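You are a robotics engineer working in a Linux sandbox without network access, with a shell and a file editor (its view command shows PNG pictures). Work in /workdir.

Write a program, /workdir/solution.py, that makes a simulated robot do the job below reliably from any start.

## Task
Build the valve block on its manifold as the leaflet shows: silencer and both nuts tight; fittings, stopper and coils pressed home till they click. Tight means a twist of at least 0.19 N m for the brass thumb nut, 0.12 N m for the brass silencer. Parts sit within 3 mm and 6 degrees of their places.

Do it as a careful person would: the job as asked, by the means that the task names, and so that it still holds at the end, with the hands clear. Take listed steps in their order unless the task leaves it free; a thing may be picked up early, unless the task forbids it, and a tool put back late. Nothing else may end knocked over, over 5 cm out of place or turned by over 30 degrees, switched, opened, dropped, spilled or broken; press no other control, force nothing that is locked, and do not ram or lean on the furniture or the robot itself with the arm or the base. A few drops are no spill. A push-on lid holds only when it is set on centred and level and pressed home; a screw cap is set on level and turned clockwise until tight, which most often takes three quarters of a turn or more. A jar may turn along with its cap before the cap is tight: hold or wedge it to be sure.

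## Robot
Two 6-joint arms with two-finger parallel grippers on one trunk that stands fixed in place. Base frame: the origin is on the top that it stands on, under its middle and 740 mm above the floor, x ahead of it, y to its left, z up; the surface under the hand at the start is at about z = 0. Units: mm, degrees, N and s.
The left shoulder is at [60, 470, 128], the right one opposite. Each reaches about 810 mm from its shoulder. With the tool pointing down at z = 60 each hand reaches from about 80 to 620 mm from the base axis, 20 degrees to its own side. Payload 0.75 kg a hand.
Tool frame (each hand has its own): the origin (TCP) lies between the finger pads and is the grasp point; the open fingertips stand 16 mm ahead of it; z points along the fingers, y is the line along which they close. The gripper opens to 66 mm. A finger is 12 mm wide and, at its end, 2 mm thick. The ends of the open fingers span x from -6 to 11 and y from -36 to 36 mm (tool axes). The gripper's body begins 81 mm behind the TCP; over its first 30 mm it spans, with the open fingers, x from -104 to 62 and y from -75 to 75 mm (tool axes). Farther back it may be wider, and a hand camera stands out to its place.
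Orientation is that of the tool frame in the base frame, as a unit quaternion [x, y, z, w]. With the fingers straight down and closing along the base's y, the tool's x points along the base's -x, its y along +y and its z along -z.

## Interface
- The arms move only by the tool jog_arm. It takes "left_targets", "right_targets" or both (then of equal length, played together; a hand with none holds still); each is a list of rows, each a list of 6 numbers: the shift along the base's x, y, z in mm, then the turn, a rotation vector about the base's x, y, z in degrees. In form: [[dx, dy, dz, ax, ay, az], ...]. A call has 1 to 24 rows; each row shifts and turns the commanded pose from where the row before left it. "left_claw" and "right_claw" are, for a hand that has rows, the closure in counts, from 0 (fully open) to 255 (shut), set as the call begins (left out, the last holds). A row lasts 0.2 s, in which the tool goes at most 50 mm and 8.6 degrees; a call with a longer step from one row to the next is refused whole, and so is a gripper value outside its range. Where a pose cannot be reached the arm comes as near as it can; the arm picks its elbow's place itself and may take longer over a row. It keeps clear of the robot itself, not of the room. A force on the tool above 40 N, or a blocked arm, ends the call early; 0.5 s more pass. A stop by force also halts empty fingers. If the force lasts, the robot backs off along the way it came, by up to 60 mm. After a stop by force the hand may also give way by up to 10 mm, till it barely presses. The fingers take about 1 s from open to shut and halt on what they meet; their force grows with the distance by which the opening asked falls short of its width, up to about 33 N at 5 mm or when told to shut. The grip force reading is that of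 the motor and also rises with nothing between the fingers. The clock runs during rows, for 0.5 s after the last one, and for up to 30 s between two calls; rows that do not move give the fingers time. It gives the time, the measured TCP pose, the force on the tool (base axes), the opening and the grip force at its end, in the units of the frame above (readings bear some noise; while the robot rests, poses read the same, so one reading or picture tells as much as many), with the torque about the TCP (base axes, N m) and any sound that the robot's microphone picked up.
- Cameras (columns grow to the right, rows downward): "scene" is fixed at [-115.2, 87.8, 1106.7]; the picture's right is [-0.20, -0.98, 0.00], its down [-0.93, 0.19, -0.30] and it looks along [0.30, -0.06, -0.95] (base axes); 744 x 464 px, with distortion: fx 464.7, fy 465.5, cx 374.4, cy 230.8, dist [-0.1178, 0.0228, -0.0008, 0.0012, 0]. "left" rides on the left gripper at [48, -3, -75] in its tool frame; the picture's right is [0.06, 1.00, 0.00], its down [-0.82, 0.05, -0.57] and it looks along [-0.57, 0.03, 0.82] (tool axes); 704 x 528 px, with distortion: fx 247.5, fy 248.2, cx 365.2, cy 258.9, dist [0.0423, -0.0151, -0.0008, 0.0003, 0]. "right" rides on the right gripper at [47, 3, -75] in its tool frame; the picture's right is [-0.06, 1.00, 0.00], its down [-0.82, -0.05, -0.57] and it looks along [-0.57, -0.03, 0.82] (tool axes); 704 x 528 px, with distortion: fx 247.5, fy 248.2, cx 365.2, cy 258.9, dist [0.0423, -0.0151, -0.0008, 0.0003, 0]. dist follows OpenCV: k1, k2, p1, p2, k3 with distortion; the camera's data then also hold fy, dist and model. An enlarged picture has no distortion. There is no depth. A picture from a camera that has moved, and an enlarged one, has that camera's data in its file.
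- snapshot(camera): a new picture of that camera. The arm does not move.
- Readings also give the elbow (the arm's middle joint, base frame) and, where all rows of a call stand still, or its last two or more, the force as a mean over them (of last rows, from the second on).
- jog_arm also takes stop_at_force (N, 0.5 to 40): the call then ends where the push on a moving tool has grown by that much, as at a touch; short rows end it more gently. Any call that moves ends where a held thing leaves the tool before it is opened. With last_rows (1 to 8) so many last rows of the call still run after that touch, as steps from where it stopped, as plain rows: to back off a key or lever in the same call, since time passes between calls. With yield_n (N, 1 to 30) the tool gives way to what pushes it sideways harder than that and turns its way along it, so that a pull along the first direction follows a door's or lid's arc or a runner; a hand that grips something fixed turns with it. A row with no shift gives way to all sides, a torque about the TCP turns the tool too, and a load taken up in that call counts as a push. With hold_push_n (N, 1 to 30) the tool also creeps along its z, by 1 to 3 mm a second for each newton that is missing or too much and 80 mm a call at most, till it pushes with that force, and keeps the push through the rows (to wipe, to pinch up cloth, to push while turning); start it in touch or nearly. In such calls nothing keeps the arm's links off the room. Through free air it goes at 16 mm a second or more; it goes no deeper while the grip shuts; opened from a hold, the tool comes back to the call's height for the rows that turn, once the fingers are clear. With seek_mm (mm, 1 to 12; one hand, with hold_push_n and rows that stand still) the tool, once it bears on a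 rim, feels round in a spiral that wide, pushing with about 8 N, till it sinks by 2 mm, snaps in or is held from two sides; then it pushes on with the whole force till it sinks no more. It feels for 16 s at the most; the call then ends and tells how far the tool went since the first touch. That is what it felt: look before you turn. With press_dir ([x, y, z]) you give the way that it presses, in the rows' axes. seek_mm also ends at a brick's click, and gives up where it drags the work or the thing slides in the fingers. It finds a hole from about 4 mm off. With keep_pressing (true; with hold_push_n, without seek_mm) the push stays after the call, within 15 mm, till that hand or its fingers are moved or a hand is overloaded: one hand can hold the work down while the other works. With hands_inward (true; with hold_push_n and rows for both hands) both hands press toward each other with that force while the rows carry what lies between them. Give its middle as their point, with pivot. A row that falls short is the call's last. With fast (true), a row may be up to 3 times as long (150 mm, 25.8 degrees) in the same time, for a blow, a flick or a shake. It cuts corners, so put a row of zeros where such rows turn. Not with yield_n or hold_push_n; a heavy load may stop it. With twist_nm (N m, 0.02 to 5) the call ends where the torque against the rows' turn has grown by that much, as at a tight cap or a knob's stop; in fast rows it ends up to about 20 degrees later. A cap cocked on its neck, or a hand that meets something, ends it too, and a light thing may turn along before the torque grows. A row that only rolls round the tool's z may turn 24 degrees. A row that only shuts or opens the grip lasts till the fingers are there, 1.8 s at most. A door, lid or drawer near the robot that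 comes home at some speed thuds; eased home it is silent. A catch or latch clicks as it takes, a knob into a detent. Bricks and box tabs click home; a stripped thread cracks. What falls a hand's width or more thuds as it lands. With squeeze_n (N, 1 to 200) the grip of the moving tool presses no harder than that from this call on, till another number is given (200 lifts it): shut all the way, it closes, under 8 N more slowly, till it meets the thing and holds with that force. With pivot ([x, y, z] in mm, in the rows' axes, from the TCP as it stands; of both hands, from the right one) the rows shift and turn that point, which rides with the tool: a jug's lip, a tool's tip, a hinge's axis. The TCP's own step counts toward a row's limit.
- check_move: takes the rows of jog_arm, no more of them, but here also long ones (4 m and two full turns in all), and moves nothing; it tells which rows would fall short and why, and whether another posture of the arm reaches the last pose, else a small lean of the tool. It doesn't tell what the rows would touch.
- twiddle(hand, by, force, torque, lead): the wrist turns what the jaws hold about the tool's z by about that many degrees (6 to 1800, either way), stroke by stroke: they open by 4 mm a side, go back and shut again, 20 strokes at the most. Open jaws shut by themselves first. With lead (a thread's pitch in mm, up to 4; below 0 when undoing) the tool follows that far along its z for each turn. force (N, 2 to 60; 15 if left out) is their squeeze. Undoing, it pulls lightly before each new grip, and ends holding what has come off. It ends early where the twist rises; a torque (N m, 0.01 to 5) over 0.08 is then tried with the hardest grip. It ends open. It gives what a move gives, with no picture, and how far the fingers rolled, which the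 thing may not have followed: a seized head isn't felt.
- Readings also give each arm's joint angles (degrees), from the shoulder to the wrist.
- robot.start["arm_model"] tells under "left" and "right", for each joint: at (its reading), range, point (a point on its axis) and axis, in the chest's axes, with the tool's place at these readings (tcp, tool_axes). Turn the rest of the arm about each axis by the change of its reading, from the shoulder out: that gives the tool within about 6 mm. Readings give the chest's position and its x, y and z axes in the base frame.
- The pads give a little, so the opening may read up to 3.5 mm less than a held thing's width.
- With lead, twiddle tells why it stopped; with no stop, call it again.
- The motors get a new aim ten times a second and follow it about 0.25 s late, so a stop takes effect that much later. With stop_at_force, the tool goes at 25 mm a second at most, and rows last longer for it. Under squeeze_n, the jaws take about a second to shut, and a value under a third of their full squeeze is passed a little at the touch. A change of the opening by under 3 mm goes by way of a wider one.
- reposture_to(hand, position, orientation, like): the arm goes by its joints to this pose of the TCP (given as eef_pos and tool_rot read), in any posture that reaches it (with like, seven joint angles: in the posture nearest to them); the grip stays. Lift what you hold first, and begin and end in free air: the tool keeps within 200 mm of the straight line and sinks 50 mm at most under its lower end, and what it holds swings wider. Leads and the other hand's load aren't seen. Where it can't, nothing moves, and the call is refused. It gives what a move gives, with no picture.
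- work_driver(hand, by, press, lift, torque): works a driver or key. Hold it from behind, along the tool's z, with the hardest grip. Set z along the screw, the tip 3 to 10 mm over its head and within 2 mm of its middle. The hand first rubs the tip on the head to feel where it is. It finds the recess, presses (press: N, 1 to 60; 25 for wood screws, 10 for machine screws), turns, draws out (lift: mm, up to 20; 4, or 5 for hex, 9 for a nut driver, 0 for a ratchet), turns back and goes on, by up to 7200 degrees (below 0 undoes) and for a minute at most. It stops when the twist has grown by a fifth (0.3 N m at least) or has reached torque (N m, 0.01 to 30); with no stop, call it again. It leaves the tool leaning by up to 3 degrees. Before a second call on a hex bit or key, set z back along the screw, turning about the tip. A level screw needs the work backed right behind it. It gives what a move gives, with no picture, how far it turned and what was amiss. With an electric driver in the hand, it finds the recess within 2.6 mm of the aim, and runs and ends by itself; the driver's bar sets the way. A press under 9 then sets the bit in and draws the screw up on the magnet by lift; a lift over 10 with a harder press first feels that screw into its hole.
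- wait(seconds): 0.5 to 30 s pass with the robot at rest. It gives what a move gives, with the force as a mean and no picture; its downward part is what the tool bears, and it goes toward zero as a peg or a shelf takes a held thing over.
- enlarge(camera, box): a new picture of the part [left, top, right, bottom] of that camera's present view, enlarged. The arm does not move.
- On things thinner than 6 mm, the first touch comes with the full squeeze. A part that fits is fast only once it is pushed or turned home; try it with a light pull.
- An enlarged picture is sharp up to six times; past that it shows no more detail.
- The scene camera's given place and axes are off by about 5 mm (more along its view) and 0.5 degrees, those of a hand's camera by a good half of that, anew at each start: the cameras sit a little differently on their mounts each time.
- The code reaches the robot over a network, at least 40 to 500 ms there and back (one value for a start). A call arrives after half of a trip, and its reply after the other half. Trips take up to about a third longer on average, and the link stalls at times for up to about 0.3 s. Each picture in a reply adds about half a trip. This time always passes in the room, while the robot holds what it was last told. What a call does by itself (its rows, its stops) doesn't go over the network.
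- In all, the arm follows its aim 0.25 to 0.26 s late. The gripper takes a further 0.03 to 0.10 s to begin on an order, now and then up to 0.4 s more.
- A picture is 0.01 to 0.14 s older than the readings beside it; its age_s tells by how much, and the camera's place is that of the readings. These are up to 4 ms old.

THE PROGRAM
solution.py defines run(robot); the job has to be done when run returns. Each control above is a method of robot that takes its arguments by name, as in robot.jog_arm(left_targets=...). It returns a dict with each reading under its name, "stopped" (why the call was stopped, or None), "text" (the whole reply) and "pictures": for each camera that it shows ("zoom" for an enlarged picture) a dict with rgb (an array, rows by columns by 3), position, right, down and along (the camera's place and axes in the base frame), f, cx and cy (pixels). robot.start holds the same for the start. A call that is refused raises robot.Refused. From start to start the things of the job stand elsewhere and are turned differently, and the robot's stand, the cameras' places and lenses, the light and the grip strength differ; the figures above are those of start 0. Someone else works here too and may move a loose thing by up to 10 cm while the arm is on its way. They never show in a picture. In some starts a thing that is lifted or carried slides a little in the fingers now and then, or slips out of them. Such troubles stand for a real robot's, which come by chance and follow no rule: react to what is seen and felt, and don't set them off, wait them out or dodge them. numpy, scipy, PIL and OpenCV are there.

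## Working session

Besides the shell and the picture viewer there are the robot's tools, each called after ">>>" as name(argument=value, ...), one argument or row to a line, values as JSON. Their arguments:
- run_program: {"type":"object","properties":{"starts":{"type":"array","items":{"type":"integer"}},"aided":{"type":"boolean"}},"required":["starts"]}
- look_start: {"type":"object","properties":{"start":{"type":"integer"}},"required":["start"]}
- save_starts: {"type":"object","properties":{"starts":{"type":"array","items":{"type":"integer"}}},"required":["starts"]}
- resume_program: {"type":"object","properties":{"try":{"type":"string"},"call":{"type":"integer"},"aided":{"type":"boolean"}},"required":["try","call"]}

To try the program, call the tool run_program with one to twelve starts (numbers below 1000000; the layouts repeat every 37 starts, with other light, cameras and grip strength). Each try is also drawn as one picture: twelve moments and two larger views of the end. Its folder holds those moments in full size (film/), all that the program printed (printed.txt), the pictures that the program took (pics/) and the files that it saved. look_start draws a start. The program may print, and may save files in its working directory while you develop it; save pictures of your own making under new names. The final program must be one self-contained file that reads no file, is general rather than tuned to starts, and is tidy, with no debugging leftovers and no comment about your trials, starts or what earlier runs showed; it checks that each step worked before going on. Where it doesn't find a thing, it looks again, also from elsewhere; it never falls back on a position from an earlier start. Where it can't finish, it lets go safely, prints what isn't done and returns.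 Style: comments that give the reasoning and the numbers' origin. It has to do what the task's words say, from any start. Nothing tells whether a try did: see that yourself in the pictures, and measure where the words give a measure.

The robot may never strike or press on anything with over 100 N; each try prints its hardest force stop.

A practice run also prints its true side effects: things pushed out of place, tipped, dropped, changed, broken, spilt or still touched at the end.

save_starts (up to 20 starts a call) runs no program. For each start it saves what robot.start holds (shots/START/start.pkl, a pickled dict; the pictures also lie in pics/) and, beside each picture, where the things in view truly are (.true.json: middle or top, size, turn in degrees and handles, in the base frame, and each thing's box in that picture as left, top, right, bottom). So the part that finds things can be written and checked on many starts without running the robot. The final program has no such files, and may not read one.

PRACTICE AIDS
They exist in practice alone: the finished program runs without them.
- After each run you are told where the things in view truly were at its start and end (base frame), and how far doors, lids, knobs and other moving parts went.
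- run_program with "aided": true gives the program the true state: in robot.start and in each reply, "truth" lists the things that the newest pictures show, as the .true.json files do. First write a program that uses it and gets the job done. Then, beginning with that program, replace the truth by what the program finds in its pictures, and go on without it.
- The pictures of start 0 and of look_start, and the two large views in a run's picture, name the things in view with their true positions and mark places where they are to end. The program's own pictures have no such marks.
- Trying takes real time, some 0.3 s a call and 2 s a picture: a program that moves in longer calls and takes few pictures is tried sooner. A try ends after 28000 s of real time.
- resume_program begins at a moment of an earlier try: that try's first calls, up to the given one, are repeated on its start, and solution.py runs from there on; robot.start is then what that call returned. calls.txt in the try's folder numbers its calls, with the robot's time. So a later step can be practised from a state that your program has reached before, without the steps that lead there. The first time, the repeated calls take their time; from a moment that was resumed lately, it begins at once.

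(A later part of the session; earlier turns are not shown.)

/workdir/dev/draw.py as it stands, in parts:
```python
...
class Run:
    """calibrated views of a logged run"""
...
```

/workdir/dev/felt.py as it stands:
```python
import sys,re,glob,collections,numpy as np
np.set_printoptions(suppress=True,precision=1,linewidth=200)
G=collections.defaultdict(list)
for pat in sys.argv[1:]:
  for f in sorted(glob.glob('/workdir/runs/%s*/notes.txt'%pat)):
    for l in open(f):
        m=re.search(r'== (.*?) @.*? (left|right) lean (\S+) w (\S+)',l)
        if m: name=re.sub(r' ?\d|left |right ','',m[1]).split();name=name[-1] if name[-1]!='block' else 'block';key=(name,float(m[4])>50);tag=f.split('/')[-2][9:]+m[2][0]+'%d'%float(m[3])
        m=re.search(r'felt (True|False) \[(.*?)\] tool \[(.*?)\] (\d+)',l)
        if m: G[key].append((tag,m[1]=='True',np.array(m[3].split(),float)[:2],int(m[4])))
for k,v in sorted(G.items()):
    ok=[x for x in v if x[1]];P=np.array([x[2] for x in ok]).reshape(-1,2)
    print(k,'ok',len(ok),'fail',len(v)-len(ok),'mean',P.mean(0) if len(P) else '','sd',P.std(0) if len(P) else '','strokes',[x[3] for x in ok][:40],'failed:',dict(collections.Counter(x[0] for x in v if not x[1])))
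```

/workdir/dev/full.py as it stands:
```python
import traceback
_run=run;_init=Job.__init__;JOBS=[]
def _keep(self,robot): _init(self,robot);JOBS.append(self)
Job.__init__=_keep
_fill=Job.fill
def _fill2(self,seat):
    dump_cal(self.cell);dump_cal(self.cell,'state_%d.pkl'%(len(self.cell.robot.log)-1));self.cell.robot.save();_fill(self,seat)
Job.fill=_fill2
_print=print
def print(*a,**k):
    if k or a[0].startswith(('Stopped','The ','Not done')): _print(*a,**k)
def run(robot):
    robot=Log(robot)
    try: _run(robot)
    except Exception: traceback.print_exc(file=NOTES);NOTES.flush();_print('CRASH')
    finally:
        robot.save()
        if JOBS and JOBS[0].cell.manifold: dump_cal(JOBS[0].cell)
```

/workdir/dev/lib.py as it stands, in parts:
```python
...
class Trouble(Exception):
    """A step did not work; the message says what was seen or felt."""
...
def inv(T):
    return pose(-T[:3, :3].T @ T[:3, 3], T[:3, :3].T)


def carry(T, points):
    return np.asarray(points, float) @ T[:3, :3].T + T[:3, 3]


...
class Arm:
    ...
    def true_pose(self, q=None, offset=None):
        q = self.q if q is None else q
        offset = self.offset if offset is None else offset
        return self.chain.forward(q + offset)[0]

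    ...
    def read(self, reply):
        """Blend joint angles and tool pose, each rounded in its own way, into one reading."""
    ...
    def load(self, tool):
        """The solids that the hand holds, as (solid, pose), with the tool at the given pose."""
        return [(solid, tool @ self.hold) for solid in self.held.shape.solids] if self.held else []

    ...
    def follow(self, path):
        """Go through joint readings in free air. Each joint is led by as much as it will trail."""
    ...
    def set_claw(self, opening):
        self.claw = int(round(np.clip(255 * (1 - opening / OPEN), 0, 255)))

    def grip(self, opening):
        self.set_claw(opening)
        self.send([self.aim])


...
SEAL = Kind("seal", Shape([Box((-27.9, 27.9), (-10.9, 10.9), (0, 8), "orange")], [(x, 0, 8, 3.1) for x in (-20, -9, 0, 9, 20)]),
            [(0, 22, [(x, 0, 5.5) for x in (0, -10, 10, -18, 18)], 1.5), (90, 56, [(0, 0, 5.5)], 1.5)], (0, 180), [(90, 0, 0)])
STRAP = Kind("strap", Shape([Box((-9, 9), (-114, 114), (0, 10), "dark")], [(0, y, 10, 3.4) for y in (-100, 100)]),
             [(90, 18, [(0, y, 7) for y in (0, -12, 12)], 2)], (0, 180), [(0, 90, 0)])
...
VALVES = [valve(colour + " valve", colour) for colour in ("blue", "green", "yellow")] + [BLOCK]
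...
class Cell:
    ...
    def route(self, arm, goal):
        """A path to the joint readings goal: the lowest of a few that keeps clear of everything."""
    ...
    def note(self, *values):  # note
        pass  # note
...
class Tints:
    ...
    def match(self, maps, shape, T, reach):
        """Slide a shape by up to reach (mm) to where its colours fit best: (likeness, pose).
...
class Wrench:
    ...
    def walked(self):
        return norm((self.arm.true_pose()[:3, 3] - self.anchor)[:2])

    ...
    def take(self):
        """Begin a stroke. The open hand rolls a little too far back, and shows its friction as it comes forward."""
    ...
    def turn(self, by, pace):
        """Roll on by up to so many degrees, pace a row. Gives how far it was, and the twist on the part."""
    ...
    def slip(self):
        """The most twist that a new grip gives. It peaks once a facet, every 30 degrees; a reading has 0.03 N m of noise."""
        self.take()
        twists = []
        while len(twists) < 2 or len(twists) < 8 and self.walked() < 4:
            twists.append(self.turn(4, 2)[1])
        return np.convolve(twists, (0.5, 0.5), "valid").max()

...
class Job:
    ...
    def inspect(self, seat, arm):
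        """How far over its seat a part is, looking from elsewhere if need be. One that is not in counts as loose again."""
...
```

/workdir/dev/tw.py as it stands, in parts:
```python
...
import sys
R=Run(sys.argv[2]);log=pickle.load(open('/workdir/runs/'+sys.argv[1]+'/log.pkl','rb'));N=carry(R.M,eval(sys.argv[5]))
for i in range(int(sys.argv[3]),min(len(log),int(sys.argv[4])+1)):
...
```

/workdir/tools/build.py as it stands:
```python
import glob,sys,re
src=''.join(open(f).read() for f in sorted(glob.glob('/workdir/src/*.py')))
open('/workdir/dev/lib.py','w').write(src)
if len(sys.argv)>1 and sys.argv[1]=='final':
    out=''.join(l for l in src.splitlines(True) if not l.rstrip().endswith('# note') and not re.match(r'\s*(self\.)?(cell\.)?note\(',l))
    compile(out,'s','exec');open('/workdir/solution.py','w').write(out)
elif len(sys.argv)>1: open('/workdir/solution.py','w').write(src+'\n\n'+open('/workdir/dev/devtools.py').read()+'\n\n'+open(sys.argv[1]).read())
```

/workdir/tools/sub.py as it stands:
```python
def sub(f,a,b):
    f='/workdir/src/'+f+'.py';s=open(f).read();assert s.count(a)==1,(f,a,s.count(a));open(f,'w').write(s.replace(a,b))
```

```bash
cd /workdir/dev && python3 felt.py 027 2>&1 | tail -40 | cut -c1-200
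```

```text
('block', False) ok 1 fail 0 mean [ 1.8 -0.8] sd [0. 0.] strokes [0] failed: {}
('block', True) ok 11 fail 0 mean [0.1 0.3] sd [0.5 1. ] strokes [0, 5, 0, 0, 0, 1, 1, 1, 1, 2, 1] failed: {}
('coil', False) ok 34 fail 0 mean [ 0.  -0.2] sd [0.5 1.4] strokes [1, 0, 0, 3, 1, 6, 6, 0, 1, 0, 0, 0, 5, 4, 0, 1, 0, 1, 1, 1, 0, 6, 2, 0, 3, 0, 5, 1, 0, 0, 1, 8, 0, 1] failed: {}
('fitting', False) ok 38 fail 1 mean [ 1.  -0.1] sd [0.8 0.8] strokes [1, 3, 5, 0, 2, 0, 1, 0, 3, 1, 1, 4, 0, 3, 4, 0, 3, 0, 0, 1, 1, 0, 1, 3, 1, 0, 0, 1, 1, 1, 3, 0, 3, 0, 1, 5, 5, 4] failed: {'26r10
('nut', False) ok 24 fail 0 mean [ 0.5 -0.1] sd [0.5 0.6] strokes [0, 1, 0, 6, 1, 0, 0, 7, 5, 3, 0, 3, 0, 0, 0, 3, 0, 1, 6, 5, 1, 0, 3, 0] failed: {}
('seal', False) ok 41 fail 0 mean [0.3 0.2] sd [0.5 0.7] strokes [5, 0, 2, 1, 0, 0, 0, 0, 0, 0, 0, 0, 0, 0, 0, 0, 0, 4, 0, 0, 1, 1, 0, 1, 4, 4, 0, 1, 1, 3, 0, 0, 0, 1, 0, 0, 0, 1, 0, 1] failed: {}
('seal', True) ok 7 fail 0 mean [ 0.9 -0.2] sd [0.4 0.8] strokes [4, 3, 0, 0, 0, 0, 1] failed: {}
('silencer', False) ok 12 fail 0 mean [ 0.  -0.3] sd [0.4 0.5] strokes [0, 0, 1, 0, 0, 0, 0, 0, 0, 0, 2, 0] failed: {}
('stopper', False) ok 12 fail 0 mean [ 0.5 -0.3] sd [0.5 0.7] strokes [0, 3, 0, 0, 0, 1, 1, 2, 1, 0, 0, 1] failed: {}
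('strap', False) ok 12 fail 1 mean [ 0.4 -0.2] sd [0.8 1. ] strokes [2, 2, 11, 1, 1, 3, 2, 2, 1, 7, 4, 1] failed: {'28l0': 1}
('valve', False) ok 23 fail 0 mean [0.2 0. ] sd [0.7 0.8] strokes [0, 4, 1, 1, 1, 0, 0, 0, 3, 1, 5, 0, 1, 0, 1, 1, 0, 4, 0, 0, 6, 1, 3] failed: {}
('valve', True) ok 13 fail 0 mean [ 0.1 -0.6] sd [0.9 0.6] strokes [0, 1, 3, 1, 1, 1, 0, 1, 6, 0, 3, 1, 0] failed: {}
```

```bash
cd /workdir/dev && for s in 22 30; do grep -h " twists\| height silencer\|== " ../runs/027_start$s/notes.txt | head -12 | sed 's/  */ /g' | cut -c1-420; echo; done
```

```text
c88 t156 cpu27 == silencer silencer @(124.7 -97.0 0.6 h0 t0) left lean 0.00 w 23.60 cost 5.20 home
c114 t205 cpu29 height silencer 0.72 324 0.00 [ 0.08 -0.05 4.07 0.06 0.93 -0. ]
c116 t209 cpu30 height silencer 0.65 297 0.00 [-0.04 0.17 4.18 0.12 0.92 0. ]
c260 t446 cpu30 twists left 48 [0.08 0.11 0.09 0.06 0.07 0.08 0.06 0.06 0.06 0.09 0.06 0.07 0.08 0.08 0.06 0.04 0.08 0.12 0.05 0.09 0.09] [0.55] 0.04 -0.01 0.06 0.10 0.05 0.04 0.09 0.12 [2.85 0.11] 0.10 0.08 0.04 0.06 0.11 0.09 0.10 0.12 [1.86 0.12 0.13 0.11 0.13 0.13 0.11 0.11]
c264 t451 cpu31 height silencer 0.67 339 0.00 [-0.14 -0.03 1.37 0.02 0.75 -0. ]
c264 t451 cpu31 == fitting 1 fitting @(442.0 -49.2 -0.6 h0 t0) left lean 20.00 w 15 cost 23.36 home
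c290 t499 cpu32 == fitting 2 fitting @(473.2 -185.8 -0.3 h0 t0) right lean 15.00 w 15 cost 16.92 home
c312 t543 cpu33 == fitting 3 fitting @(466.3 -235.9 -0.6 h-0 t0) right lean 5.00 w 15 cost 6.69 home
c336 t591 cpu34 == stopper stopper @(225.7 -66.1 -1.3 h-0 t0) right lean 0.00 w 15 cost 5.48 home
c369 t629 cpu36 == seal 1 seal @(230.8 222.1 0.1 h162 t0) left lean 5.00 w 22 cost 13.38 home
c390 t675 cpu37 == seal 2 seal @(212.4 126.8 0.3 h2 t0) left lean 0.00 w 22 cost 2.62 home
c411 t707 cpu39 == seal 3 seal @(265.7 342.6 0.0 h35 t0) left lean 0.00 w 22 cost 2.87 home

c87 t126 cpu29 == silencer silencer @(190.5 -106.9 -0.7 h0 t0) right lean 10.00 w 23.60 cost 23.67 home
c109 t162 cpu31 height silencer 0.68 289 0.00 [ 0.2 0.07 3.52 -0.08 -0.11 0. ]
c114 t177 cpu32 height silencer 0.64 303 0.00 [-0.46 -0.08 3.42 0.16 0.11 0. ]
c282 t396 cpu32 twists left 48 [0.08 0.09 0.05 0.1 0.05 0. 0.09 0.12 0.09 0.07 0.1 0.08 0.05 0.06 0.08 0.08 0.1 0.06 0.06 0.19 0.07 0.09 0.08 0.06] [0.08] 0.08 0.11 0.11 0.10 0.11 0.09 0.12 0.05 0.08 0.12 [1.92 0.12] 0.03 0.02 0.10 0.08 0.09 0.13 [1.34 0.1 ] 0.08 0.10 0.07 0.04 0.08 0.02 0.13 [0.68 0.13 0.13 0.09 0.09 0.07 0.1 0.1 ]
c286 t400 cpu33 height silencer 0.61 322 0.00 [-0.06 0.05 0.39 0.1 0.03 -0. ]
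c288 t400 cpu33 == fitting 1 fitting @(401.2 -260.0 -1.0 h0 t0) right lean 0.00 w 15 cost 1.44 home
c316 t451 cpu34 == fitting 2 fitting @(285.6 -385.2 -0.7 h-0 t0) right lean 0.00 w 15 cost 1.46 home
c344 t495 cpu35 == fitting 3 fitting @(412.3 -97.9 -0.9 h0 t0) right lean 0.00 w 15 cost 1.89 home
c366 t530 cpu37 == stopper stopper @(305.1 -270.9 -1.5 h-0 t0) right lean 0.00 w 15 cost 4.99 home
c407 t566 cpu39 == seal 1 seal @(140.9 101.8 -0.8 h152 t0) left lean 5.00 w 22 cost 13.67 home
c430 t605 cpu40 == seal 2 seal @(357.8 -29.4 -0.8 h88 t0) right lean 0.00 w 22 cost 2.76 home
c453 t645 cpu42 == seal 3 seal @(265.4 168.8 -0.3 h39 t0) left lean 0.00 w 22 cost 3.47 home
```

```bash
cd /workdir/dev; cat > tw2.py <<'EOF'
# tw2.py run k: rolls of the k-th tightening, one stroke a line: twist/opening per call
from draw import *
import sys,re
def strokes(run,k):
    R=Run(run);L=open('/workdir/runs/%s/notes.txt'%run).read().splitlines()
    ends=[i for i,l in enumerate(L) if ' twists ' in l];i=ends[k];b=int(L[i].split()[0][1:]);a=int(L[i-1].split()[0][1:]);h=L[i].split()[4]
    arm=R.A[h];out=[];
    for c in range(a,b+1):
        n,kw,r=R.log[c]
        if n!='jog_arm' or h+'_targets' not in kw: continue
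        arm.read(r);T=arm.true_pose();rows=np.array(kw[h+'_targets']);by=rows[:,3:].sum(0)@T[:3,2]
        shut=kw[h+'_claw']==255
        rec=dict(c=c,by=by,tw=-(arm.torque@T[:3,2]),o=arm.opening,g=r[h+'_grip_force'],p=carry(inv(R.M),T[:3,3]),q5=arm.q[5],aim=None,F=arm.force,shut=shut,q=arm.q.copy())
        out.append(rec)
    return out
if __name__=='__main__':
    line=''
    for s in strokes(sys.argv[1],int(sys.argv[2])):
        if not s['shut']:
            if abs(s['by'])>1: print(line);line='c%d idle %.2f |'%(s['c'],s['tw'])
        else: line+=' %.0f:%.2f/%.1f'%(s['by'],s['tw'],s['o'])
    print(line)
EOF
python3 tw2.py 027_start22 0; python3 tw2.py 027_start30 0 | tail -14;  python3 tw2.py 027_start21 0 | tail -8; python3 tw2.py 025_start4 0 | tail -8
```

```text
 0:-0.00/22.4 48:0.11/22.4
c123 idle 0.11 | 0:0.06/22.5 48:0.08/22.5
c127 idle 0.09 | 0:-0.01/22.5 48:0.14/22.5
c131 idle 0.06 | 0:0.07/22.3 48:0.18/22.3
c135 idle 0.07 | 0:0.04/22.2 48:0.13/22.2
c139 idle 0.08 | 0:0.04/22.6 48:0.11/22.6
c143 idle 0.06 | 0:0.04/22.9 48:0.16/22.9
c147 idle 0.07 | 0:0.04/23.1 48:0.18/23.1
c151 idle 0.06 | 0:0.10/22.6 4:0.09/22.6 4:0.19/22.6 4:0.16/22.6 4:0.07/22.6 4:0.17/22.6 4:0.16/22.6 4:0.15/22.6 4:0.14/22.6 16:0.16/22.6
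c163 idle 0.09 | 0:0.06/22.7 48:0.14/22.7
c167 idle 0.06 | 0:0.10/22.6 48:0.10/22.6
c171 idle 0.07 | 0:0.10/22.5 48:0.12/22.5
c175 idle 0.08 | 0:0.06/22.7 24:0.18/22.7 24:0.16/22.7
c180 idle 0.08 | 0:0.07/23.0 24:0.16/23.0 24:0.18/23.0
c185 idle 0.06 | 0:0.07/22.6 4:0.09/22.6 4:0.17/22.6 4:0.16/22.6 4:0.13/22.6 4:0.22/22.6 4:0.15/22.6 4:0.17/22.6 4:0.18/22.6
c196 idle 0.05 | 0:-0.03/22.6 4:0.14/22.6 4:0.09/22.6 4:0.19/22.6 4:0.14/22.6 4:0.15/22.6 4:0.19/22.6 4:0.19/22.6 4:0.16/22.6
c207 idle 0.08 | 0:0.10/22.9 4:0.12/22.9 4:0.17/22.9 4:0.18/22.9 4:0.19/22.9 4:0.15/22.9 4:0.10/22.9 4:0.17/22.9 4:0.15/22.9
c218 idle 0.12 | 0:0.05/22.4 4:0.14/22.4 4:0.14/22.4 4:0.17/22.4 4:0.17/22.4 4:0.17/22.4 4:0.19/22.4 4:0.19/22.4 4:0.16/22.4
c229 idle 0.05 | 0:0.11/22.7 4:0.18/22.7 4:0.15/22.7 4:0.13/22.7 4:0.13/22.7 4:0.16/22.7 4:0.20/22.7 4:0.18/22.7 4:0.14/22.7
c240 idle 0.09 | 0:0.09/22.4 4:0.17/22.4 4:0.16/22.4 4:0.17/22.4 4:0.17/22.4 4:0.17/22.4 4:0.17/22.4 4:0.17/22.4 4:0.14/22.4
c251 idle 0.10 | 0:0.05/22.7 4:0.15/22.7 4:0.13/22.7 4:0.17/22.7 4:0.16/22.7 4:0.16/22.7 4:0.15/22.7 4:0.16/22.7 4:0.16/22.7
c166 idle 0.10 | 0:0.06/22.4 24:0.07/22.4 24:0.18/22.8
c171 idle 0.09 | 0:0.06/22.6 24:0.15/22.6 24:0.16/22.6
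c176 idle 0.05 | 0:0.04/22.5 24:0.21/22.5
c180 idle 0.07 | 0:0.00/22.7 4:0.14/22.7 4:0.17/22.7 4:0.20/22.7 4:0.11/22.7 4:0.19/22.7 4:0.05/22.7 4:0.12/22.7 4:0.10/22.7 16:0.17/22.7
c192 idle 0.08 | 0:0.05/22.7 24:0.18/22.7 24:0.15/22.7
c197 idle 0.09 | 0:0.14/22.6 24:0.10/22.6 24:0.15/22.6
c202 idle 0.11 | 0:-0.02/22.8 24:0.10/22.8 24:0.20/22.8
c207 idle 0.06 | 0:0.02/22.7 4:0.18/22.7 4:0.18/22.7 4:0.18/22.7 4:0.20/22.7 4:0.16/22.7 4:0.18/22.7 4:0.17/22.7 4:0.15/22.7
c218 idle 0.06 | 0:-0.03/22.4 4:0.18/22.4 4:0.17/22.4 4:0.18/22.4 4:0.21/22.4 4:0.17/22.4 4:0.15/22.4 4:0.19/22.4 4:0.20/22.4
c229 idle 0.18 | 0:0.12/22.6 4:0.15/22.6 4:0.16/22.6 4:0.18/22.6 4:0.13/22.6 4:0.17/22.6 4:0.15/22.6 4:0.10/22.6 4:0.11/22.6
c240 idle 0.08 | 0:-0.03/22.6 4:0.17/22.6 4:0.13/22.6 4:0.14/22.6 4:0.17/22.6 4:0.14/22.6 4:0.07/22.6 4:0.13/22.6 4:0.12/22.6
c251 idle 0.10 | 0:0.08/22.4 4:0.18/22.4 4:0.14/22.4 4:0.16/22.4 4:0.12/22.4 4:0.14/22.4 4:0.13/22.4 4:0.16/22.4 4:0.11/22.4
c262 idle 0.08 | 0:0.12/22.9 4:0.18/22.9 4:0.16/22.9 4:0.09/22.9 4:0.17/22.9 4:0.18/22.9 4:0.11/22.9 4:0.11/22.9 4:0.12/22.9
c273 idle 0.06 | 0:0.03/22.6 4:0.13/22.6 4:0.16/22.6 4:0.15/22.6 4:0.14/22.6 4:0.21/22.6 4:0.16/22.6 4:0.18/22.6 4:0.14/22.6
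c205 idle 0.07 | 0:0.08/22.8 24:0.13/22.8 24:0.12/22.8
c210 idle 0.13 | 0:0.05/22.5 24:0.05/22.5 24:0.08/22.5
c215 idle 0.12 | 0:0.10/22.7 24:0.04/22.7 24:0.06/22.7
c220 idle 0.09 | 0:0.12/22.6 24:0.07/22.6 24:0.17/22.6
c225 idle 0.07 | 0:0.08/22.8 24:0.47/22.8
c229 idle 0.12 | 0:0.07/22.5 4:0.46/22.5 4:0.46/22.6 4:0.43/22.6 4:0.35/22.5 4:0.42/22.8 4:0.41/22.8 4:0.54/22.4 4:0.47/22.9
c240 idle 0.10 | 0:-0.01/22.5 4:0.41/22.5 4:0.38/22.6 4:0.33/22.6 4:0.29/22.5 4:0.42/22.5 4:0.47/22.5 4:0.46/22.5 4:0.40/23.0
c251 idle 0.11 | 0:0.04/22.7 4:0.55/22.7 4:0.44/22.8 4:0.42/22.8 4:0.34/22.8 4:0.40/22.6 4:0.45/22.6 4:0.47/23.0 4:0.44/22.6
c203 idle 0.14 | 0:0.08/22.8 24:0.14/22.8 24:0.16/22.8
c208 idle 0.13 | 0:0.10/22.9 24:0.14/22.9 24:0.11/22.9
c213 idle 0.15 | 0:0.11/22.8 24:0.10/22.8 24:0.15/22.8
c219 idle 0.11 | 0:0.15/22.9 24:0.08/22.8 24:0.19/22.8
c224 idle 0.14 | 0:0.09/22.7 24:0.26/22.6
c229 idle 0.15 | 0:0.13/22.6 4:0.32/22.6 4:0.31/22.6 4:0.31/22.6 4:0.34/22.6 4:0.35/22.6 4:0.30/22.7 4:0.29/22.7 4:0.23/22.6
c241 idle 0.11 | 0:0.12/23.0 4:0.28/23.0 4:0.29/23.0 4:0.26/22.9 4:0.38/22.9 4:0.37/22.9 4:0.35/23.0 4:0.31/23.0 4:0.28/22.9
c252 idle 0.13 | 0:0.13/23.1 4:0.27/23.1 4:0.28/23.1 4:0.30/23.0 4:0.32/23.0 4:0.32/23.0 4:0.32/23.1 4:0.30/23.1 4:0.25/23.0
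```

```bash
cd /workdir/dev && sleep 3; python3 tw2.py 027_start12 2 | tail -14; python3 tw2.py 027_start12 1 | tail -6;  python3 tw2.py 025_start1 2 | tail -10; python3 tw2.py 027_start25 2 | tail -9
```

```text
 0:0.10/24.2 90:0.15/24.2 90:0.13/24.1 90:0.08/24.1 54:0.13/24.1
c875 idle 0.14 | 0:0.08/24.4 90:0.16/24.4 90:0.12/24.4 90:0.17/24.4 54:0.17/24.4
c882 idle 0.11 | 0:0.10/25.1 90:0.14/25.1 90:0.08/25.1 90:0.14/25.1 54:0.15/25.1
c889 idle 0.08 | 0:0.14/24.9 90:0.09/24.9 90:0.16/24.9 90:0.12/24.9 54:0.17/24.9
c896 idle 0.13 | 0:-0.08/24.4 90:0.10/24.7 90:0.13/24.7 90:0.14/24.7 54:0.10/24.7
c903 idle 0.11 | 0:0.09/24.5 24:0.17/24.5 24:0.09/24.5 24:0.11/24.5 24:0.09/24.5 24:0.15/24.5 24:0.11/24.5 24:0.11/24.5 24:0.11/24.5 24:0.08/24.5 24:0.10/24.5 24:0.09/24.5 24:0.08/24.5 24:0.11/24.5 12:0.07/24.5
c920 idle 0.11 | 0:0.14/24.9 24:0.12/24.9 24:0.12/24.9 24:0.10/24.9 24:0.15/24.9 24:0.15/24.9 24:0.13/24.9 24:0.13/24.9 24:0.11/24.9 24:0.13/24.9 24:0.27/25.0
c933 idle 0.10 | 0:0.02/25.1 4:0.23/25.1 4:0.14/25.1 4:0.17/24.6 4:0.22/24.5 4:0.22/24.4 4:0.24/24.5 4:0.30/24.3 4:0.31/24.8
c944 idle 0.10 | 0:0.10/24.8 4:0.34/24.9 4:0.15/24.6 4:0.20/24.0 4:0.25/24.0 4:0.21/24.3 4:0.22/24.6 4:0.27/24.3 4:0.31/24.6
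c955 idle 0.08 | 0:0.01/24.8 4:0.30/24.8 4:0.17/24.8 4:0.25/24.3 4:0.22/23.9 4:0.29/23.9 4:0.19/23.2
c965 idle 0.11 | 0:0.22/24.5 4:0.28/24.5 4:0.26/24.4 4:0.40/24.0 4:0.24/23.7 4:0.31/23.8
c974 idle 0.08 | 0:0.13/24.6 4:0.27/24.6 4:0.23/24.8 4:0.31/24.0 4:0.24/23.9 4:0.30/23.8 4:0.28/23.8
c984 idle 0.05 | 0:-0.03/24.6 4:0.27/24.6 4:0.34/24.5 4:0.07/24.3 4:0.25/24.4 4:0.20/23.8 4:0.31/23.7
c994 idle 0.11 | 0:0.16/24.5 4:0.30/24.5 4:0.30/24.6 4:0.29/24.9 4:0.09/24.6 4:0.24/24.2 4:0.28/24.1 4:0.34/23.8
c760 idle 0.08 | 0:0.11/25.1 90:0.10/25.1 90:0.13/25.1 90:0.12/25.1 24:0.10/25.1 24:0.12/25.1
c768 idle 0.09 | 0:0.13/24.9 24:0.13/24.9 24:0.15/24.9 24:0.09/24.9 24:0.14/24.9 24:0.14/24.9 24:0.14/24.9 24:0.12/25.0 24:0.13/25.0 24:0.05/25.0 24:0.11/25.0 24:0.08/25.0 24:0.09/25.0 24:0.10/25.0 12:0.10/25.0
c785 idle 0.08 | 0:0.13/24.6 24:0.07/24.3 24:0.13/24.3 24:0.14/24.6 24:0.10/24.5 24:0.14/24.5 24:0.08/24.5 24:0.11/24.5 24:0.16/24.5 24:0.12/24.5 24:0.22/24.5
c798 idle 0.14 | 0:0.09/24.6 4:0.24/24.6 4:0.29/24.6 4:0.34/24.6 4:0.31/24.6 4:0.37/24.8 4:0.34/25.2 4:0.28/25.2 4:0.18/25.2
c809 idle 0.10 | 0:0.11/25.6 4:0.21/25.6 4:0.17/24.9 4:0.18/24.5 4:0.38/24.6 4:0.46/24.3 4:0.42/24.4 4:0.39/25.0 4:0.33/25.0
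c820 idle 0.12 | 0:0.12/25.3 4:0.29/25.3 4:0.25/25.3 4:0.14/24.7 4:0.21/24.6 4:0.30/24.3 4:0.41/24.6 4:0.34/24.8 4:0.34/25.1
c894 idle 0.10 | 0:0.10/25.1 90:0.10/25.1 90:0.12/25.1 90:0.18/25.1 24:0.12/25.1 24:0.19/25.1
c902 idle 0.10 | 0:0.09/24.9 24:0.16/24.9 24:0.15/24.9 24:0.16/24.9 24:0.14/24.9 24:0.12/24.9 24:0.14/24.9 24:0.15/24.9 24:0.14/24.9 24:0.10/24.9 24:0.12/24.8 24:0.10/24.8 24:0.12/24.8 24:0.17/24.8 12:0.14/24.8
c919 idle 0.12 | 0:0.14/24.3 24:0.11/24.3 24:0.10/24.3 24:0.14/24.3 24:0.13/24.3 24:0.12/24.3 24:0.11/24.3 24:0.14/24.3 24:0.12/24.3 24:0.12/24.3 24:0.11/24.3 24:0.14/24.3 24:0.11/24.3 24:0.33/25.0
c936 idle 0.09 | 0:0.01/24.7 4:0.27/24.6 4:0.32/24.6 4:0.35/24.8 4:0.30/25.1 4:0.29/25.0 4:0.18/24.5 4:0.20/24.1 4:0.25/24.2
c948 idle 0.13 | 0:0.13/24.8 4:0.23/24.7 4:0.25/24.7 4:0.34/24.5 4:0.27/24.8 4:0.32/24.8 4:0.14/24.6 4:0.19/24.6 4:0.30/24.4
c960 idle 0.14 | 0:0.09/24.8 4:0.15/24.8 4:0.31/24.5 4:0.32/24.7 4:0.31/24.7 4:0.27/25.1 4:0.20/25.1 4:0.32/24.8 4:0.22/24.3
c972 idle 0.10 | 0:0.17/25.0 4:0.20/24.6 4:0.23/24.6 4:0.30/24.8 4:0.31/24.9 4:0.34/24.9 4:0.25/25.0 4:0.25/24.5 4:0.28/24.2
c984 idle 0.16 | 0:0.14/25.2 4:0.15/24.9 4:0.21/24.7 4:0.27/24.7 4:0.36/24.8 4:0.30/25.0 4:0.31/25.1 4:0.27/24.9 4:0.23/24.3
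c996 idle 0.15 | 0:0.14/25.1 4:0.16/25.0 4:0.19/24.6 4:0.27/24.5 4:0.33/24.6 4:0.32/24.8 4:0.30/25.2 4:0.13/24.8 4:0.19/24.2
c1008 idle 0.12 | 0:0.12/25.4 4:0.16/25.0 4:0.20/24.7 4:0.28/24.6 4:0.37/24.6 4:0.32/24.9 4:0.33/25.3 4:0.10/25.1 4:0.21/24.5
c882 idle 0.14 | 0:0.13/24.5 24:0.12/24.8 24:0.17/24.8 24:0.15/24.8 24:0.16/24.6 24:0.08/24.2 24:0.13/24.2
c892 idle 0.16 | 0:0.15/24.6 4:0.17/24.6 4:0.19/24.6 4:0.19/24.6 4:0.14/24.6 4:0.17/24.6 4:0.09/24.6 4:0.14/24.6 4:0.13/24.6 24:0.09/24.7 24:0.12/24.6 24:0.12/24.7
c907 idle 0.09 | 0:-0.03/24.6 4:0.05/24.5 4:0.13/24.5 4:0.13/24.5 4:0.17/24.5 4:0.10/24.5 4:0.14/24.5 4:0.15/24.5 4:0.12/24.5 24:0.14/24.5 24:0.16/24.5 24:0.13/24.4 24:0.24/24.3 24:0.47/24.5
c923 idle 0.11 | 0:0.25/24.8 4:0.38/24.8 4:0.37/24.9 4:0.25/24.5 4:0.24/24.1 4:0.37/24.1
c932 idle 0.04 | 0:0.02/24.6 4:0.32/24.2 4:0.37/23.8 4:0.17/23.6 4:0.32/23.2 4:0.06/23.0
c941 idle 0.08 | 0:0.04/24.7 4:0.39/24.5 4:0.13/24.3 4:0.22/24.1 4:0.26/23.3 4:0.36/23.4
c950 idle 0.10 | 0:0.08/24.1 4:0.32/24.2 4:0.18/24.0 4:0.32/24.1 4:0.27/23.5 4:0.35/23.2
c959 idle 0.07 | 0:-0.02/24.6 4:0.36/24.6 4:0.21/24.6 4:0.41/24.1 4:0.17/23.5 4:0.32/23.6
c967 idle 0.10 | 0:0.09/24.4 4:0.41/24.5 4:0.40/24.3 4:0.37/24.0 4:0.25/23.9 4:0.27/23.4
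```

```bash
cd /workdir/dev && cat > tw3.py <<'EOF'
from tw2 import *
import glob
for d in sorted(glob.glob('/workdir/runs/025_*')+glob.glob('/workdir/runs/027_*')):
    run=d.split('/')[-1];n=open(d+'/notes.txt').read().count(' twists ')
    for k in range(n):
        S=strokes(run,k);idle=[s['tw'] for s in S if not s['shut'] and abs(s['by'])>1]
        st=[]
        for s in S:
            if not s['shut']:
                if abs(s['by'])>1: st.append([])
            elif st: st[-1].append(s)
        i=np.mean(idle[-8:]);run_=[s['tw']-i for s in S if s['shut'] and s['by']>10]
        out=[]
        for x in st:
            y=[s for s in x if 3<s['by']<5]
            if len(y)>1:
                t=np.array([s['tw'] for s in y])-i;o=[x[0]['o']]+[s['o'] for s in y]
                out.append('%.0f/%.0f/%.0f'%(100*t.mean(),100*np.convolve(t,(.5,.5),'valid').max(),10*np.ptp(o)))
        F=np.median([s['F'] for s in S if s['shut']],0)
        print(run[2:].replace('start',''),k,'g%.0f'%np.median([s['g'] for s in S if s['shut']]),'idle %.2f run %.2f'%(i,np.median(run_)),'F',F.round(0),' '.join(out))
EOF
python3 tw3.py
```

```text
5_1 0 g20 idle 0.10 run 0.06 F [-1.  0.  0.] 19/21/1 20/24/1 23/30/1
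5_1 1 g20 idle 0.11 run 0.03 F [ 0. -1.  0.] 3/5/0 3/5/0 3/5/1 18/27/6 19/29/7 15/22/7
5_1 2 g20 idle 0.13 run 0.00 F [0. 0. 0.] 14/21/10 13/18/4 14/19/8 14/20/8 14/21/9 11/20/10 12/22/9
5_14 0 g33 idle 0.12 run 0.05 F [-0. -1.  0.] 26/34/1 26/32/1 26/35/4
5_14 1 g33 idle 0.08 run 0.06 F [-1. -1.  0.] 2/4/1 5/6/1 5/7/0 3/5/1 3/5/1 3/5/0 22/29/12 31/40/9 29/37/10
5_14 2 g33 idle 0.10 run 0.03 F [-1.  1.  0.] 4/6/0 3/4/0 29/39/4 28/35/12 17/24/12
5_15 0 g33 idle 0.11 run 0.03 F [-0. -0.  0.] 23/33/2 23/32/3 22/28/4
5_15 1 g33 idle 0.09 run 0.03 F [-2.  2.  0.] 4/6/0 4/6/0 25/38/6 25/37/3 24/40/11
5_15 2 g33 idle 0.12 run 0.01 F [ 0. -0.  0.] 3/3/0 3/4/0 4/6/0 4/6/0 3/5/1 22/37/7 22/34/9 23/35/10
5_16 0 g29 idle 0.07 run 0.06 F [-0. -0.  0.] 26/34/6 27/33/7 25/35/2
5_17 0 g30 idle 0.10 run -0.01 F [0. 0. 0.] 27/30/6 29/34/5 25/31/11
5_17 1 g30 idle 0.10 run 0.03 F [-0. -1.  0.] 29/35/3 23/34/7 21/31/7
5_17 2 g30 idle 0.10 run 0.01 F [-1.  1.  0.] 1/2/0 23/33/9 24/37/6 25/30/6
5_19 0 g33 idle 0.10 run 0.03 F [-1.  0.  0.] 23/32/1 27/35/5 25/35/7
5_19 1 g33 idle 0.11 run 0.03 F [ 0. -1. -0.] 25/36/5 22/33/4 20/30/8
5_19 2 g33 idle 0.12 run 0.02 F [-1. -1.  0.] 3/5/1 24/34/7 22/33/11 20/32/10
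5_2 0 g33 idle 0.08 run 0.05 F [-0. -0.  0.] 34/41/3 31/36/4 32/37/2
5_2 1 g33 idle 0.08 run 0.03 F [ 0. -1.  0.] 4/4/1 31/40/9 23/35/8 25/37/9
5_2 2 g33 idle 0.11 run 0.02 F [-0.  0.  0.] 4/6/0 20/27/7 26/34/9 28/38/11
5_20 0 g24 idle 0.08 run 0.04 F [ 1. -2.  0.] 21/27/5 25/32/5 20/26/7
5_20 1 g24 idle 0.11 run 0.01 F [-0. -0.  0.] 3/5/1 0/2/0 2/3/0 1/4/0 3/4/0 20/26/6 16/25/5 20/28/7
5_20 2 g24 idle 0.05 run 0.07 F [ 0. -0.  0.] 5/6/3 6/8/0 6/8/0 13/22/0 19/27/6 25/33/9
5_3 0 g33 idle 0.09 run 0.05 F [-2.  2.  0.] 19/25/2 22/29/3 22/29/3
5_3 1 g33 idle 0.10 run 0.02 F [-2.  3.  0.] 4/6/2 3/4/0 4/5/0 3/4/0 2/4/0 4/6/0 3/7/0 18/30/5 26/34/5 27/40/2
5_3 2 g33 idle 0.13 run 0.00 F [1. 1. 0.] 19/30/5 15/26/7 16/26/7
5_4 0 g20 idle 0.13 run 0.00 F [-1.  2.  0.] 18/21/1 18/25/1 16/19/1
5_4 1 g20 idle 0.11 run 0.04 F [-1.  1.  0.] 3/5/0 15/22/5 16/26/9 17/27/9 14/22/9 17/30/11
5_4 2 g20 idle 0.11 run 0.04 F [ 1.  2. -0.] 3/5/0 20/30/5 16/24/7 18/33/6
5_6 0 g33 idle 0.05 run 0.10 F [-1.  1.  0.] 9/11/0 7/9/0 29/34/4 28/37/6 26/32/7
5_6 1 g33 idle 0.08 run 0.04 F [-0. -1.  0.] 21/32/9 24/38/8 23/39/7
5_6 2 g33 idle 0.11 run 0.02 F [0. 1. 0.] 2/4/0 2/5/1 4/5/0 24/32/14 24/28/8 21/29/12
5_8 0 g33 idle 0.10 run 0.04 F [ 0. -1.  0.] 4/7/0 34/40/1 31/39/4 31/38/2
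5_8 1 g33 idle 0.10 run 0.03 F [ 0. -2.  0.] 4/5/0 5/7/0 21/33/2 26/39/6 26/39/6
5_8 2 g33 idle 0.10 run 0.03 F [ 0. -1.  0.] 1/3/0 2/6/0 3/8/0 16/28/10 31/38/12 27/40/8
7_12 0 g22 idle 0.10 run 0.05 F [-1.  0.  0.] 21/24/3 21/24/3 22/26/2
7_12 1 g22 idle 0.10 run 0.02 F [ 1. -1.  0.] 20/26/6 22/34/13 19/28/10
7_12 2 g22 idle 0.09 run 0.03 F [1. 0. 0.] 13/21/8 15/19/9 14/16/16 20/23/8 18/20/10 15/21/9 17/22/11
7_16 0 g29 idle 0.08 run 0.04 F [-2.  3.  0.] 24/27/1 28/33/4 25/32/3
7_16 1 g29 idle 0.08 run 0.05 F [-0. -1. -0.] 22/29/9 26/31/7 29/37/8
7_16 2 g29 idle 0.13 run 0.02 F [ 1. -1.  0.] 0/2/0 -0/4/0 4/8/0 27/36/4 23/39/7 23/33/6
7_21 0 g33 idle 0.10 run -0.01 F [ 1. -1.  0.] 34/40/5 29/36/5 34/39/4
7_21 1 g33 idle 0.10 run 0.02 F [-3.  1.  0.] 5/6/0 29/42/9 30/40/6 23/39/7
7_21 2 g33 idle 0.10 run 0.03 F [0. 0. 0.] 18/30/10 33/46/4 31/42/8
7_22 0 g33 idle 0.08 run 0.07 F [-1.  0.  0.] 6/10/0 8/11/0 8/11/0 7/11/0 9/11/0 8/11/0 8/9/0 8/9/0
7_22 1 g33 idle 0.08 run 0.05 F [-0. -1.  0.] 6/8/1 29/36/6 29/38/6 25/39/6
7_22 2 g33 idle 0.09 run 0.03 F [-0. -0.  0.] 33/40/6 26/39/9 26/40/7
7_23 0 g26 idle 0.08 run 0.02 F [ 1. -0.  0.] 1/4/0 22/31/0 22/29/4 22/29/2
7_23 1 g26 idle 0.10 run 0.01 F [ 1. -3.  0.] 15/25/8 22/31/8 21/27/5
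7_24 0 g33 idle 0.09 run 0.04 F [-2.  2.  0.] 27/35/5 27/34/2 27/34/3
7_24 1 g33 idle 0.10 run 0.04 F [-1.  0.  0.] 2/3/0 20/32/4 25/39/7 28/39/9
7_24 2 g33 idle 0.12 run 0.02 F [-2. -2.  0.] 1/2/0 4/6/0 2/4/0 5/7/7 2/4/0 2/5/0 3/4/0 2/4/3 4/6/0 2/2/0 2/5/0 3/6/1 3/7/0 10/17/4 25/31/6 25/36/9
7_25 0 g33 idle 0.11 run 0.03 F [ 0. -1.  0.] 17/25/12 13/23/17 12/20/13
7_25 1 g33 idle 0.09 run 0.05 F [-0. -1.  0.] 20/30/7 24/34/8 25/37/6
7_25 2 g33 idle 0.09 run 0.04 F [ 0. -1.  0.] 6/7/4 4/6/1 4/6/1 6/9/0 3/5/1 23/28/8 15/25/16 18/22/14 20/22/10 20/22/11 25/31/11
7_26 0 g33 idle 0.11 run 0.01 F [-1.  1.  0.] 26/32/1 31/36/3 29/37/5
7_26 1 g33 idle 0.12 run 0.02 F [ 0. -1.  0.] 24/39/3 25/35/9 28/33/11
7_26 2 g33 idle 0.07 run 0.04 F [1. 1. 0.] 26/34/10 29/35/9 30/37/9
7_27 0 g33 idle 0.13 run -0.02 F [-0.  0.  0.] 24/28/5 23/29/3 23/28/4
7_27 1 g33 idle 0.12 run 0.03 F [ 0. -1.  0.] 2/8/0 22/32/9 21/37/5 17/29/5
7_27 2 g33 idle 0.10 run 0.04 F [0. 0. 0.] 21/28/8 27/33/8 31/35/6
7_28 0 g27 idle 0.15 run 0.02 F [-0. -0.  0.] 21/25/4 22/29/1 23/27/6
7_28 1 g27 idle 0.12 run 0.01 F [-0. -0.  0.] 2/8/0 1/3/2 -1/2/0 8/13/3 25/29/6 24/37/8
7_28 2 g27 idle 0.09 run 0.02 F [-1. -1.  0.] 1/2/0 2/3/0 1/3/1 1/2/1 4/5/0 22/30/7 20/29/9 21/30/8
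7_29 0 g33 idle 0.09 run 0.04 F [-1.  2.  0.] 26/33/3 28/35/11 27/38/4
7_29 1 g33 idle 0.08 run 0.04 F [-2. -3.  0.] 23/35/4 22/37/8 23/34/5
7_29 2 g33 idle 0.08 run 0.04 F [-1. -2.  0.] 8/9/0 28/38/11 29/38/8 29/35/12
7_30 0 g33 idle 0.09 run 0.07 F [-0. -1.  0.] 7/10/0 4/9/0 8/10/0 9/10/0 5/8/0 4/7/0 5/7/0 5/8/0 7/9/0
7_30 1 g33 idle 0.11 run 0.04 F [-0.  0.  0.] 31/45/8 25/40/5 27/40/7
7_30 2 g33 idle 0.07 run 0.06 F [ 2. -0.  0.] 27/44/8 28/39/8 28/37/9
```

```bash
cd /workdir/tools && cat sub.py && python3 - <<'EOF'
from sub import sub
sub('h_feel','''    def slip(self):
        """The most twist that a new grip gives. It peaks once a facet, every 30 degrees; a reading has 0.03 N m of noise."""
        self.take()
        twists = []
        while len(twists) < 2 or len(twists) < 8 and self.walked() < 4:
            twists.append(self.turn(4, 2)[1])
        return np.convolve(twists, (0.5, 0.5), "valid").max()
''','''    def slip(self):
        """Roll a new grip on by one facet, 30 degrees. Gives the twist at which it slipped; None if the part turned along.

        A part that turns along takes up to 0.1 N m, and the opening stands still. On one that
        is fast, the facets work the fingers and the twist peaks. A reading has 0.03 N m of noise.
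        """
        self.take()
        twists, openings = [], {self.arm.opening}
        while len(twists) < 2 or len(twists) < 8 and self.walked() < 4:
            twists.append(self.turn(4, 2)[1])
            openings.add(self.arm.opening)
        peak = np.convolve(twists, (0.5, 0.5), "valid").max()
        self.arm.trace.append(np.round([np.mean(twists), peak, len(openings)], 2))  # note
        return peak if peak > 0.145 and np.mean(twists) > (0.1 if len(openings) > 1 else 0.17) else None
''')
sub('h_feel','''        while height > -2.5:  # the height is seen to about 1 mm
''','''        twists = []
        while height > -2.5:  # the height is seen to about 1 mm
''')
sub('h_feel','''                twists = [self.slip()]
                while max(twists) > 0.12 and len(twists) < (3 if max(twists) > thread.twist + 0.08 else 7):
                    twists.append(self.slip())
                self.arm.trace.append(np.round([height, *twists], 2))  # note
                if sum(twist > 0.12 for twist in twists) > 1:
                    return np.mean(sorted(twists)[-2:])
                height -= 30 * len(twists) / 360 * thread.pitch
        return None''','''                for twist in iter(self.slip, None):
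                    twists.append(twist)
                    # Each slip creeps the part a degree or two tighter, so a weak grip makes more of them.
                    if len(twists) >= (3 if np.median(twists) > thread.twist + 0.08 else 8):
                        self.arm.trace.append(np.round([height, *twists], 2))  # note
                        return np.mean(sorted(twists)[-2:])
                height -= 30 / 360 * thread.pitch
        return None''')
EOF
cd /workdir/dev && cat > heard.py <<'EOF'
# heard.py RUN..: the sounds of each start, in order, under the seat being worked on
import sys,glob,pickle,re
for pat in sys.argv[1:]:
  for d in sorted(glob.glob('/workdir/runs/%s*'%pat)):
    log=pickle.load(open(d+'/log.pkl','rb'));marks=[]
    for l in open(d+'/notes.txt'):
        m=re.match(r'c(\d+) .*? == (silencer|stopper|strap|\w+ \w+)',l)
        if m: marks.append((int(m[1]),m[2].replace('fitting ','f').replace('coil ','c').replace('stopper','st')))
    out=[]
    for i,(n,k,r) in enumerate(log):
        h=r.get('heard') if isinstance(r,dict) else None
        if h: out.append('%s:%s'%(([m for c,m in marks if c<i] or ['-'])[-1],h.replace('snap','S')))
    print(d.split('/')[-1][2:],' '.join(out))
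EOF
python3 heard.py 025 027
```

```text
def sub(f,a,b):
    f='/workdir/src/'+f+'.py';s=open(f).read();assert s.count(a)==1,(f,a,s.count(a));open(f,'w').write(s.replace(a,b))
5_start1 f1:S f2:S f3:S st:S c1:S c2:S c3:S
5_start14 f1:S f2:S f3:S st:S c1:S c2:S c3:S
5_start15 f1:S f2:S f3:S st:S c1:S c2:S c3:S
5_start16 f1:S f2:S f3:S st:S
5_start17 f1:S f2:S f3:S st:S c1:S c2:S c3:S
5_start19 f1:S f2:S f3:S st:S c1:S c2:S c3:S
5_start2 f1:S f2:S f3:S st:S c1:S c2:S c3:S
5_start20 f1:S f2:S f3:S st:S c1:S c2:S c3:S
5_start3 f1:S f2:S f3:S st:S c1:S c2:S c3:S
5_start4 f1:S f2:S f3:S st:S c1:S c2:S c3:S
5_start6 f1:S f2:S f3:S st:S c1:S c2:S c3:S
5_start8 f1:S f2:S f3:S st:S c1:S c2:S c3:S
7_start12 f1:S f2:S f3:S st:S c1:S c2:S c3:S
7_start16 f1:S f2:S f3:S st:S c1:S c2:S c3:S
7_start21 f1:S f2:S f3:S st:S c1:S c2:S c3:S
7_start22 f1:S f2:S f3:S st:S c1:S c2:S c3:S
7_start23 f1:S f2:S f3:S st:S strap:thud left nut:thud, thud, thud, thud
7_start24 f1:S f2:S f3:S st:S c1:S c2:S c3:S
7_start25 f1:S f2:S f3:S st:S c1:S c2:S c3:S
7_start26 f1:S f2:S f3:S st:S c1:S c2:S c3:S
7_start27 f1:S f2:S f3:S st:S c1:S c2:S c3:S
7_start28 f1:S f2:S f3:S st:S c1:S c2:S c3:S
7_start29 f1:S f2:S f3:S st:S c1:S c2:S c3:S
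7_start30 f1:S f2:S f3:S st:S c1:S c2:S c3:S
```

```bash
cd /workdir && cat dev/devtools.py && python3 - <<'EOF'
import json,glob
f=sorted(glob.glob('/workdir/shots/0/pics/*scene.true.json'))[0]
d=json.load(open(f));print(type(d), json.dumps(d)[:700])
EOF
```

```text
import pickle, time, os
np.set_printoptions(suppress=True,linewidth=200,precision=2)
class Log:
    def __init__(s,robot): s.r=robot; s.log=[('start',{},s.slim(robot.start))]; s.start=robot.start; s.Refused=robot.Refused
    def slim(s,r):
        r=dict(r); r['pictures']={c:{k:v for k,v in p.items() if k!='rgb'} for c,p in r.get('pictures',{}).items()}; return r
    def __getattr__(s,n):
        def f(**k):
            r=getattr(s.r,n)(**k); s.log.append((n,k,s.slim(r))); return r
        return f
    def save(s): pickle.dump(s.log,open('log.pkl','wb'))
NOTES=open('notes.txt','w') if 'runs' in os.getcwd() else None
def _short(v):
    if isinstance(v,np.ndarray) and v.shape==(4,4): return '@(%.1f %.1f %.1f h%.0f t%.0f)'%(*v[:3,3],heading(v[:3,0] if abs(v[2,2])>.7 else v[:3,2]),angle_between(v[:3,2],EZ))
    if isinstance(v,(float,np.floating)): return '%.2f'%v
    return str(v)
def _note(self,*values):
    log=self.robot.log;t=next((r['time'] for _,_,r in log[::-1] if 'time' in r),0)
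    print('c%d t%.0f cpu%.0f'%(len(log)-1,t,time.process_time()),*map(_short,values),file=NOTES,flush=True)
Cell.note=_note
def dump_cal(c,f='cal.pkl'): pickle.dump(dict(s=[(a.hand,)+tuple(r) for a,*r in c.sightings],M=c.manifold.T,arms={a.hand:(a.offset,a.mount) for a in c.arms},things=[(t.name,t.T) for t in c.things]),open(f,'wb'))
<class 'dict'> {"time_s": 0.0, "things": [{"name": "orange seal plate", "centre": [342.0, 321.0, 4.0], "size": [22.0, 56.0, 8.0], "yaw": -27.0, "tilt": 0, "foot_top_z": [0.0, 8.0], "box": [239, 205, 262, 220]}, {"name": "orange seal plate", "centre": [527.0, 399.0, 4.0], "size": [22.0, 56.0, 8.0], "yaw": -33.0, "tilt": 0, "foot_top_z": [0.0, 8.0], "box": [202, 147, 225, 163]}, {"name": "orange seal plate", "centre": [172.0, 171.0, 4.0], "size": [22.0, 56.0, 8.0], "yaw": 77.0, "tilt": 0, "foot_top_z": [0.0, 8.0], "box": [314, 254, 324, 276]}, {"name": "orange seal plate", "centre": [246.0, 300.0, 4.0], "size": [22.0, 56.0, 8.0], "yaw": -36.0, "tilt": 0, "foot_top_z": [0.0, 8.0], "box": [251, 238, 275, 255]}
```

```bash
cd /workdir && cat dev/full.py > dev/drop.py && cat >> dev/drop.py <<'EOF'

# ---- stress test of the recovery: let go of parts in mid-carry (practice only) ----
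STRESS=dict(share=0.4,armed=False,rng=None)
_go=Cell.go
def _go2(self,arm,goal):
    if arm.held and STRESS['armed'] and not np.isnan(goal).any():
        path=self.route(arm,goal);rng=STRESS['rng']
        near=[k for k,q in enumerate(path) if (abs(carry(inv(self.manifold.T),arm.true_pose(q)[:3,3])[:2]-(-15,0))<(75,140)).all()]
        k=int(rng.choice(near)) if near and rng.random()<0.6 else int(rng.integers(len(path)))
        STRESS['armed']=False
        arm.follow(path[:k+1])
        self.note("DROP",arm.held.name,inv(self.manifold.T)@arm.true_pose()@arm.hold)
        arm.set_claw(min(arm.width+3,66));arm.follow(path[k:k+3]);arm.grip(0);arm.grip(0)
        self.note("DROP did not fall")
    _go(self,arm,goal)
Cell.go=_go2
def _tighten(self,seat):
    seat.fast=True;seat.skip=True
    return None
_finish=Job.finish
def _finish2(self,seat,arm):
    if seat.thread:
        self.inspect(seat,arm);seat.done=True
    else: _finish(self,seat,arm)
Job.finish=_finish2
_fill3=Job.fill
_fetch=Job.fetch
class GiveUp(Exception): pass
def _fetch2(self,seat):
    seat.tries=getattr(seat,'tries',0)+1
    if seat.tries>7 or getattr(seat,'unfound',0)>1: raise GiveUp()
    try: return _fetch(self,seat)
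    except Trouble as t:
        if 'was found' in str(t): seat.unfound=getattr(seat,'unfound',0)+1
        raise
Job.fetch=_fetch2
def _fill4(self,seat):
    if STRESS['rng'] is None: STRESS['rng']=np.random.default_rng(int(abs(sum(self.cell.robot.start['left_eef_pos'])*1000))+SALT)
    STRESS['armed']=STRESS['rng'].random()<STRESS['share']
    try: _fill3(self,seat)
    except GiveUp:
        self.cell.note("TROUBLE GAVE UP",seat.name)
        if seat.kind in (SEAL,STRAP,*VALVES): raise Trouble('gave up')
Job.fill=_fill4
SALT=1
EOF
python3 tools/build.py dev/drop.py
```

```text
(no output)
```

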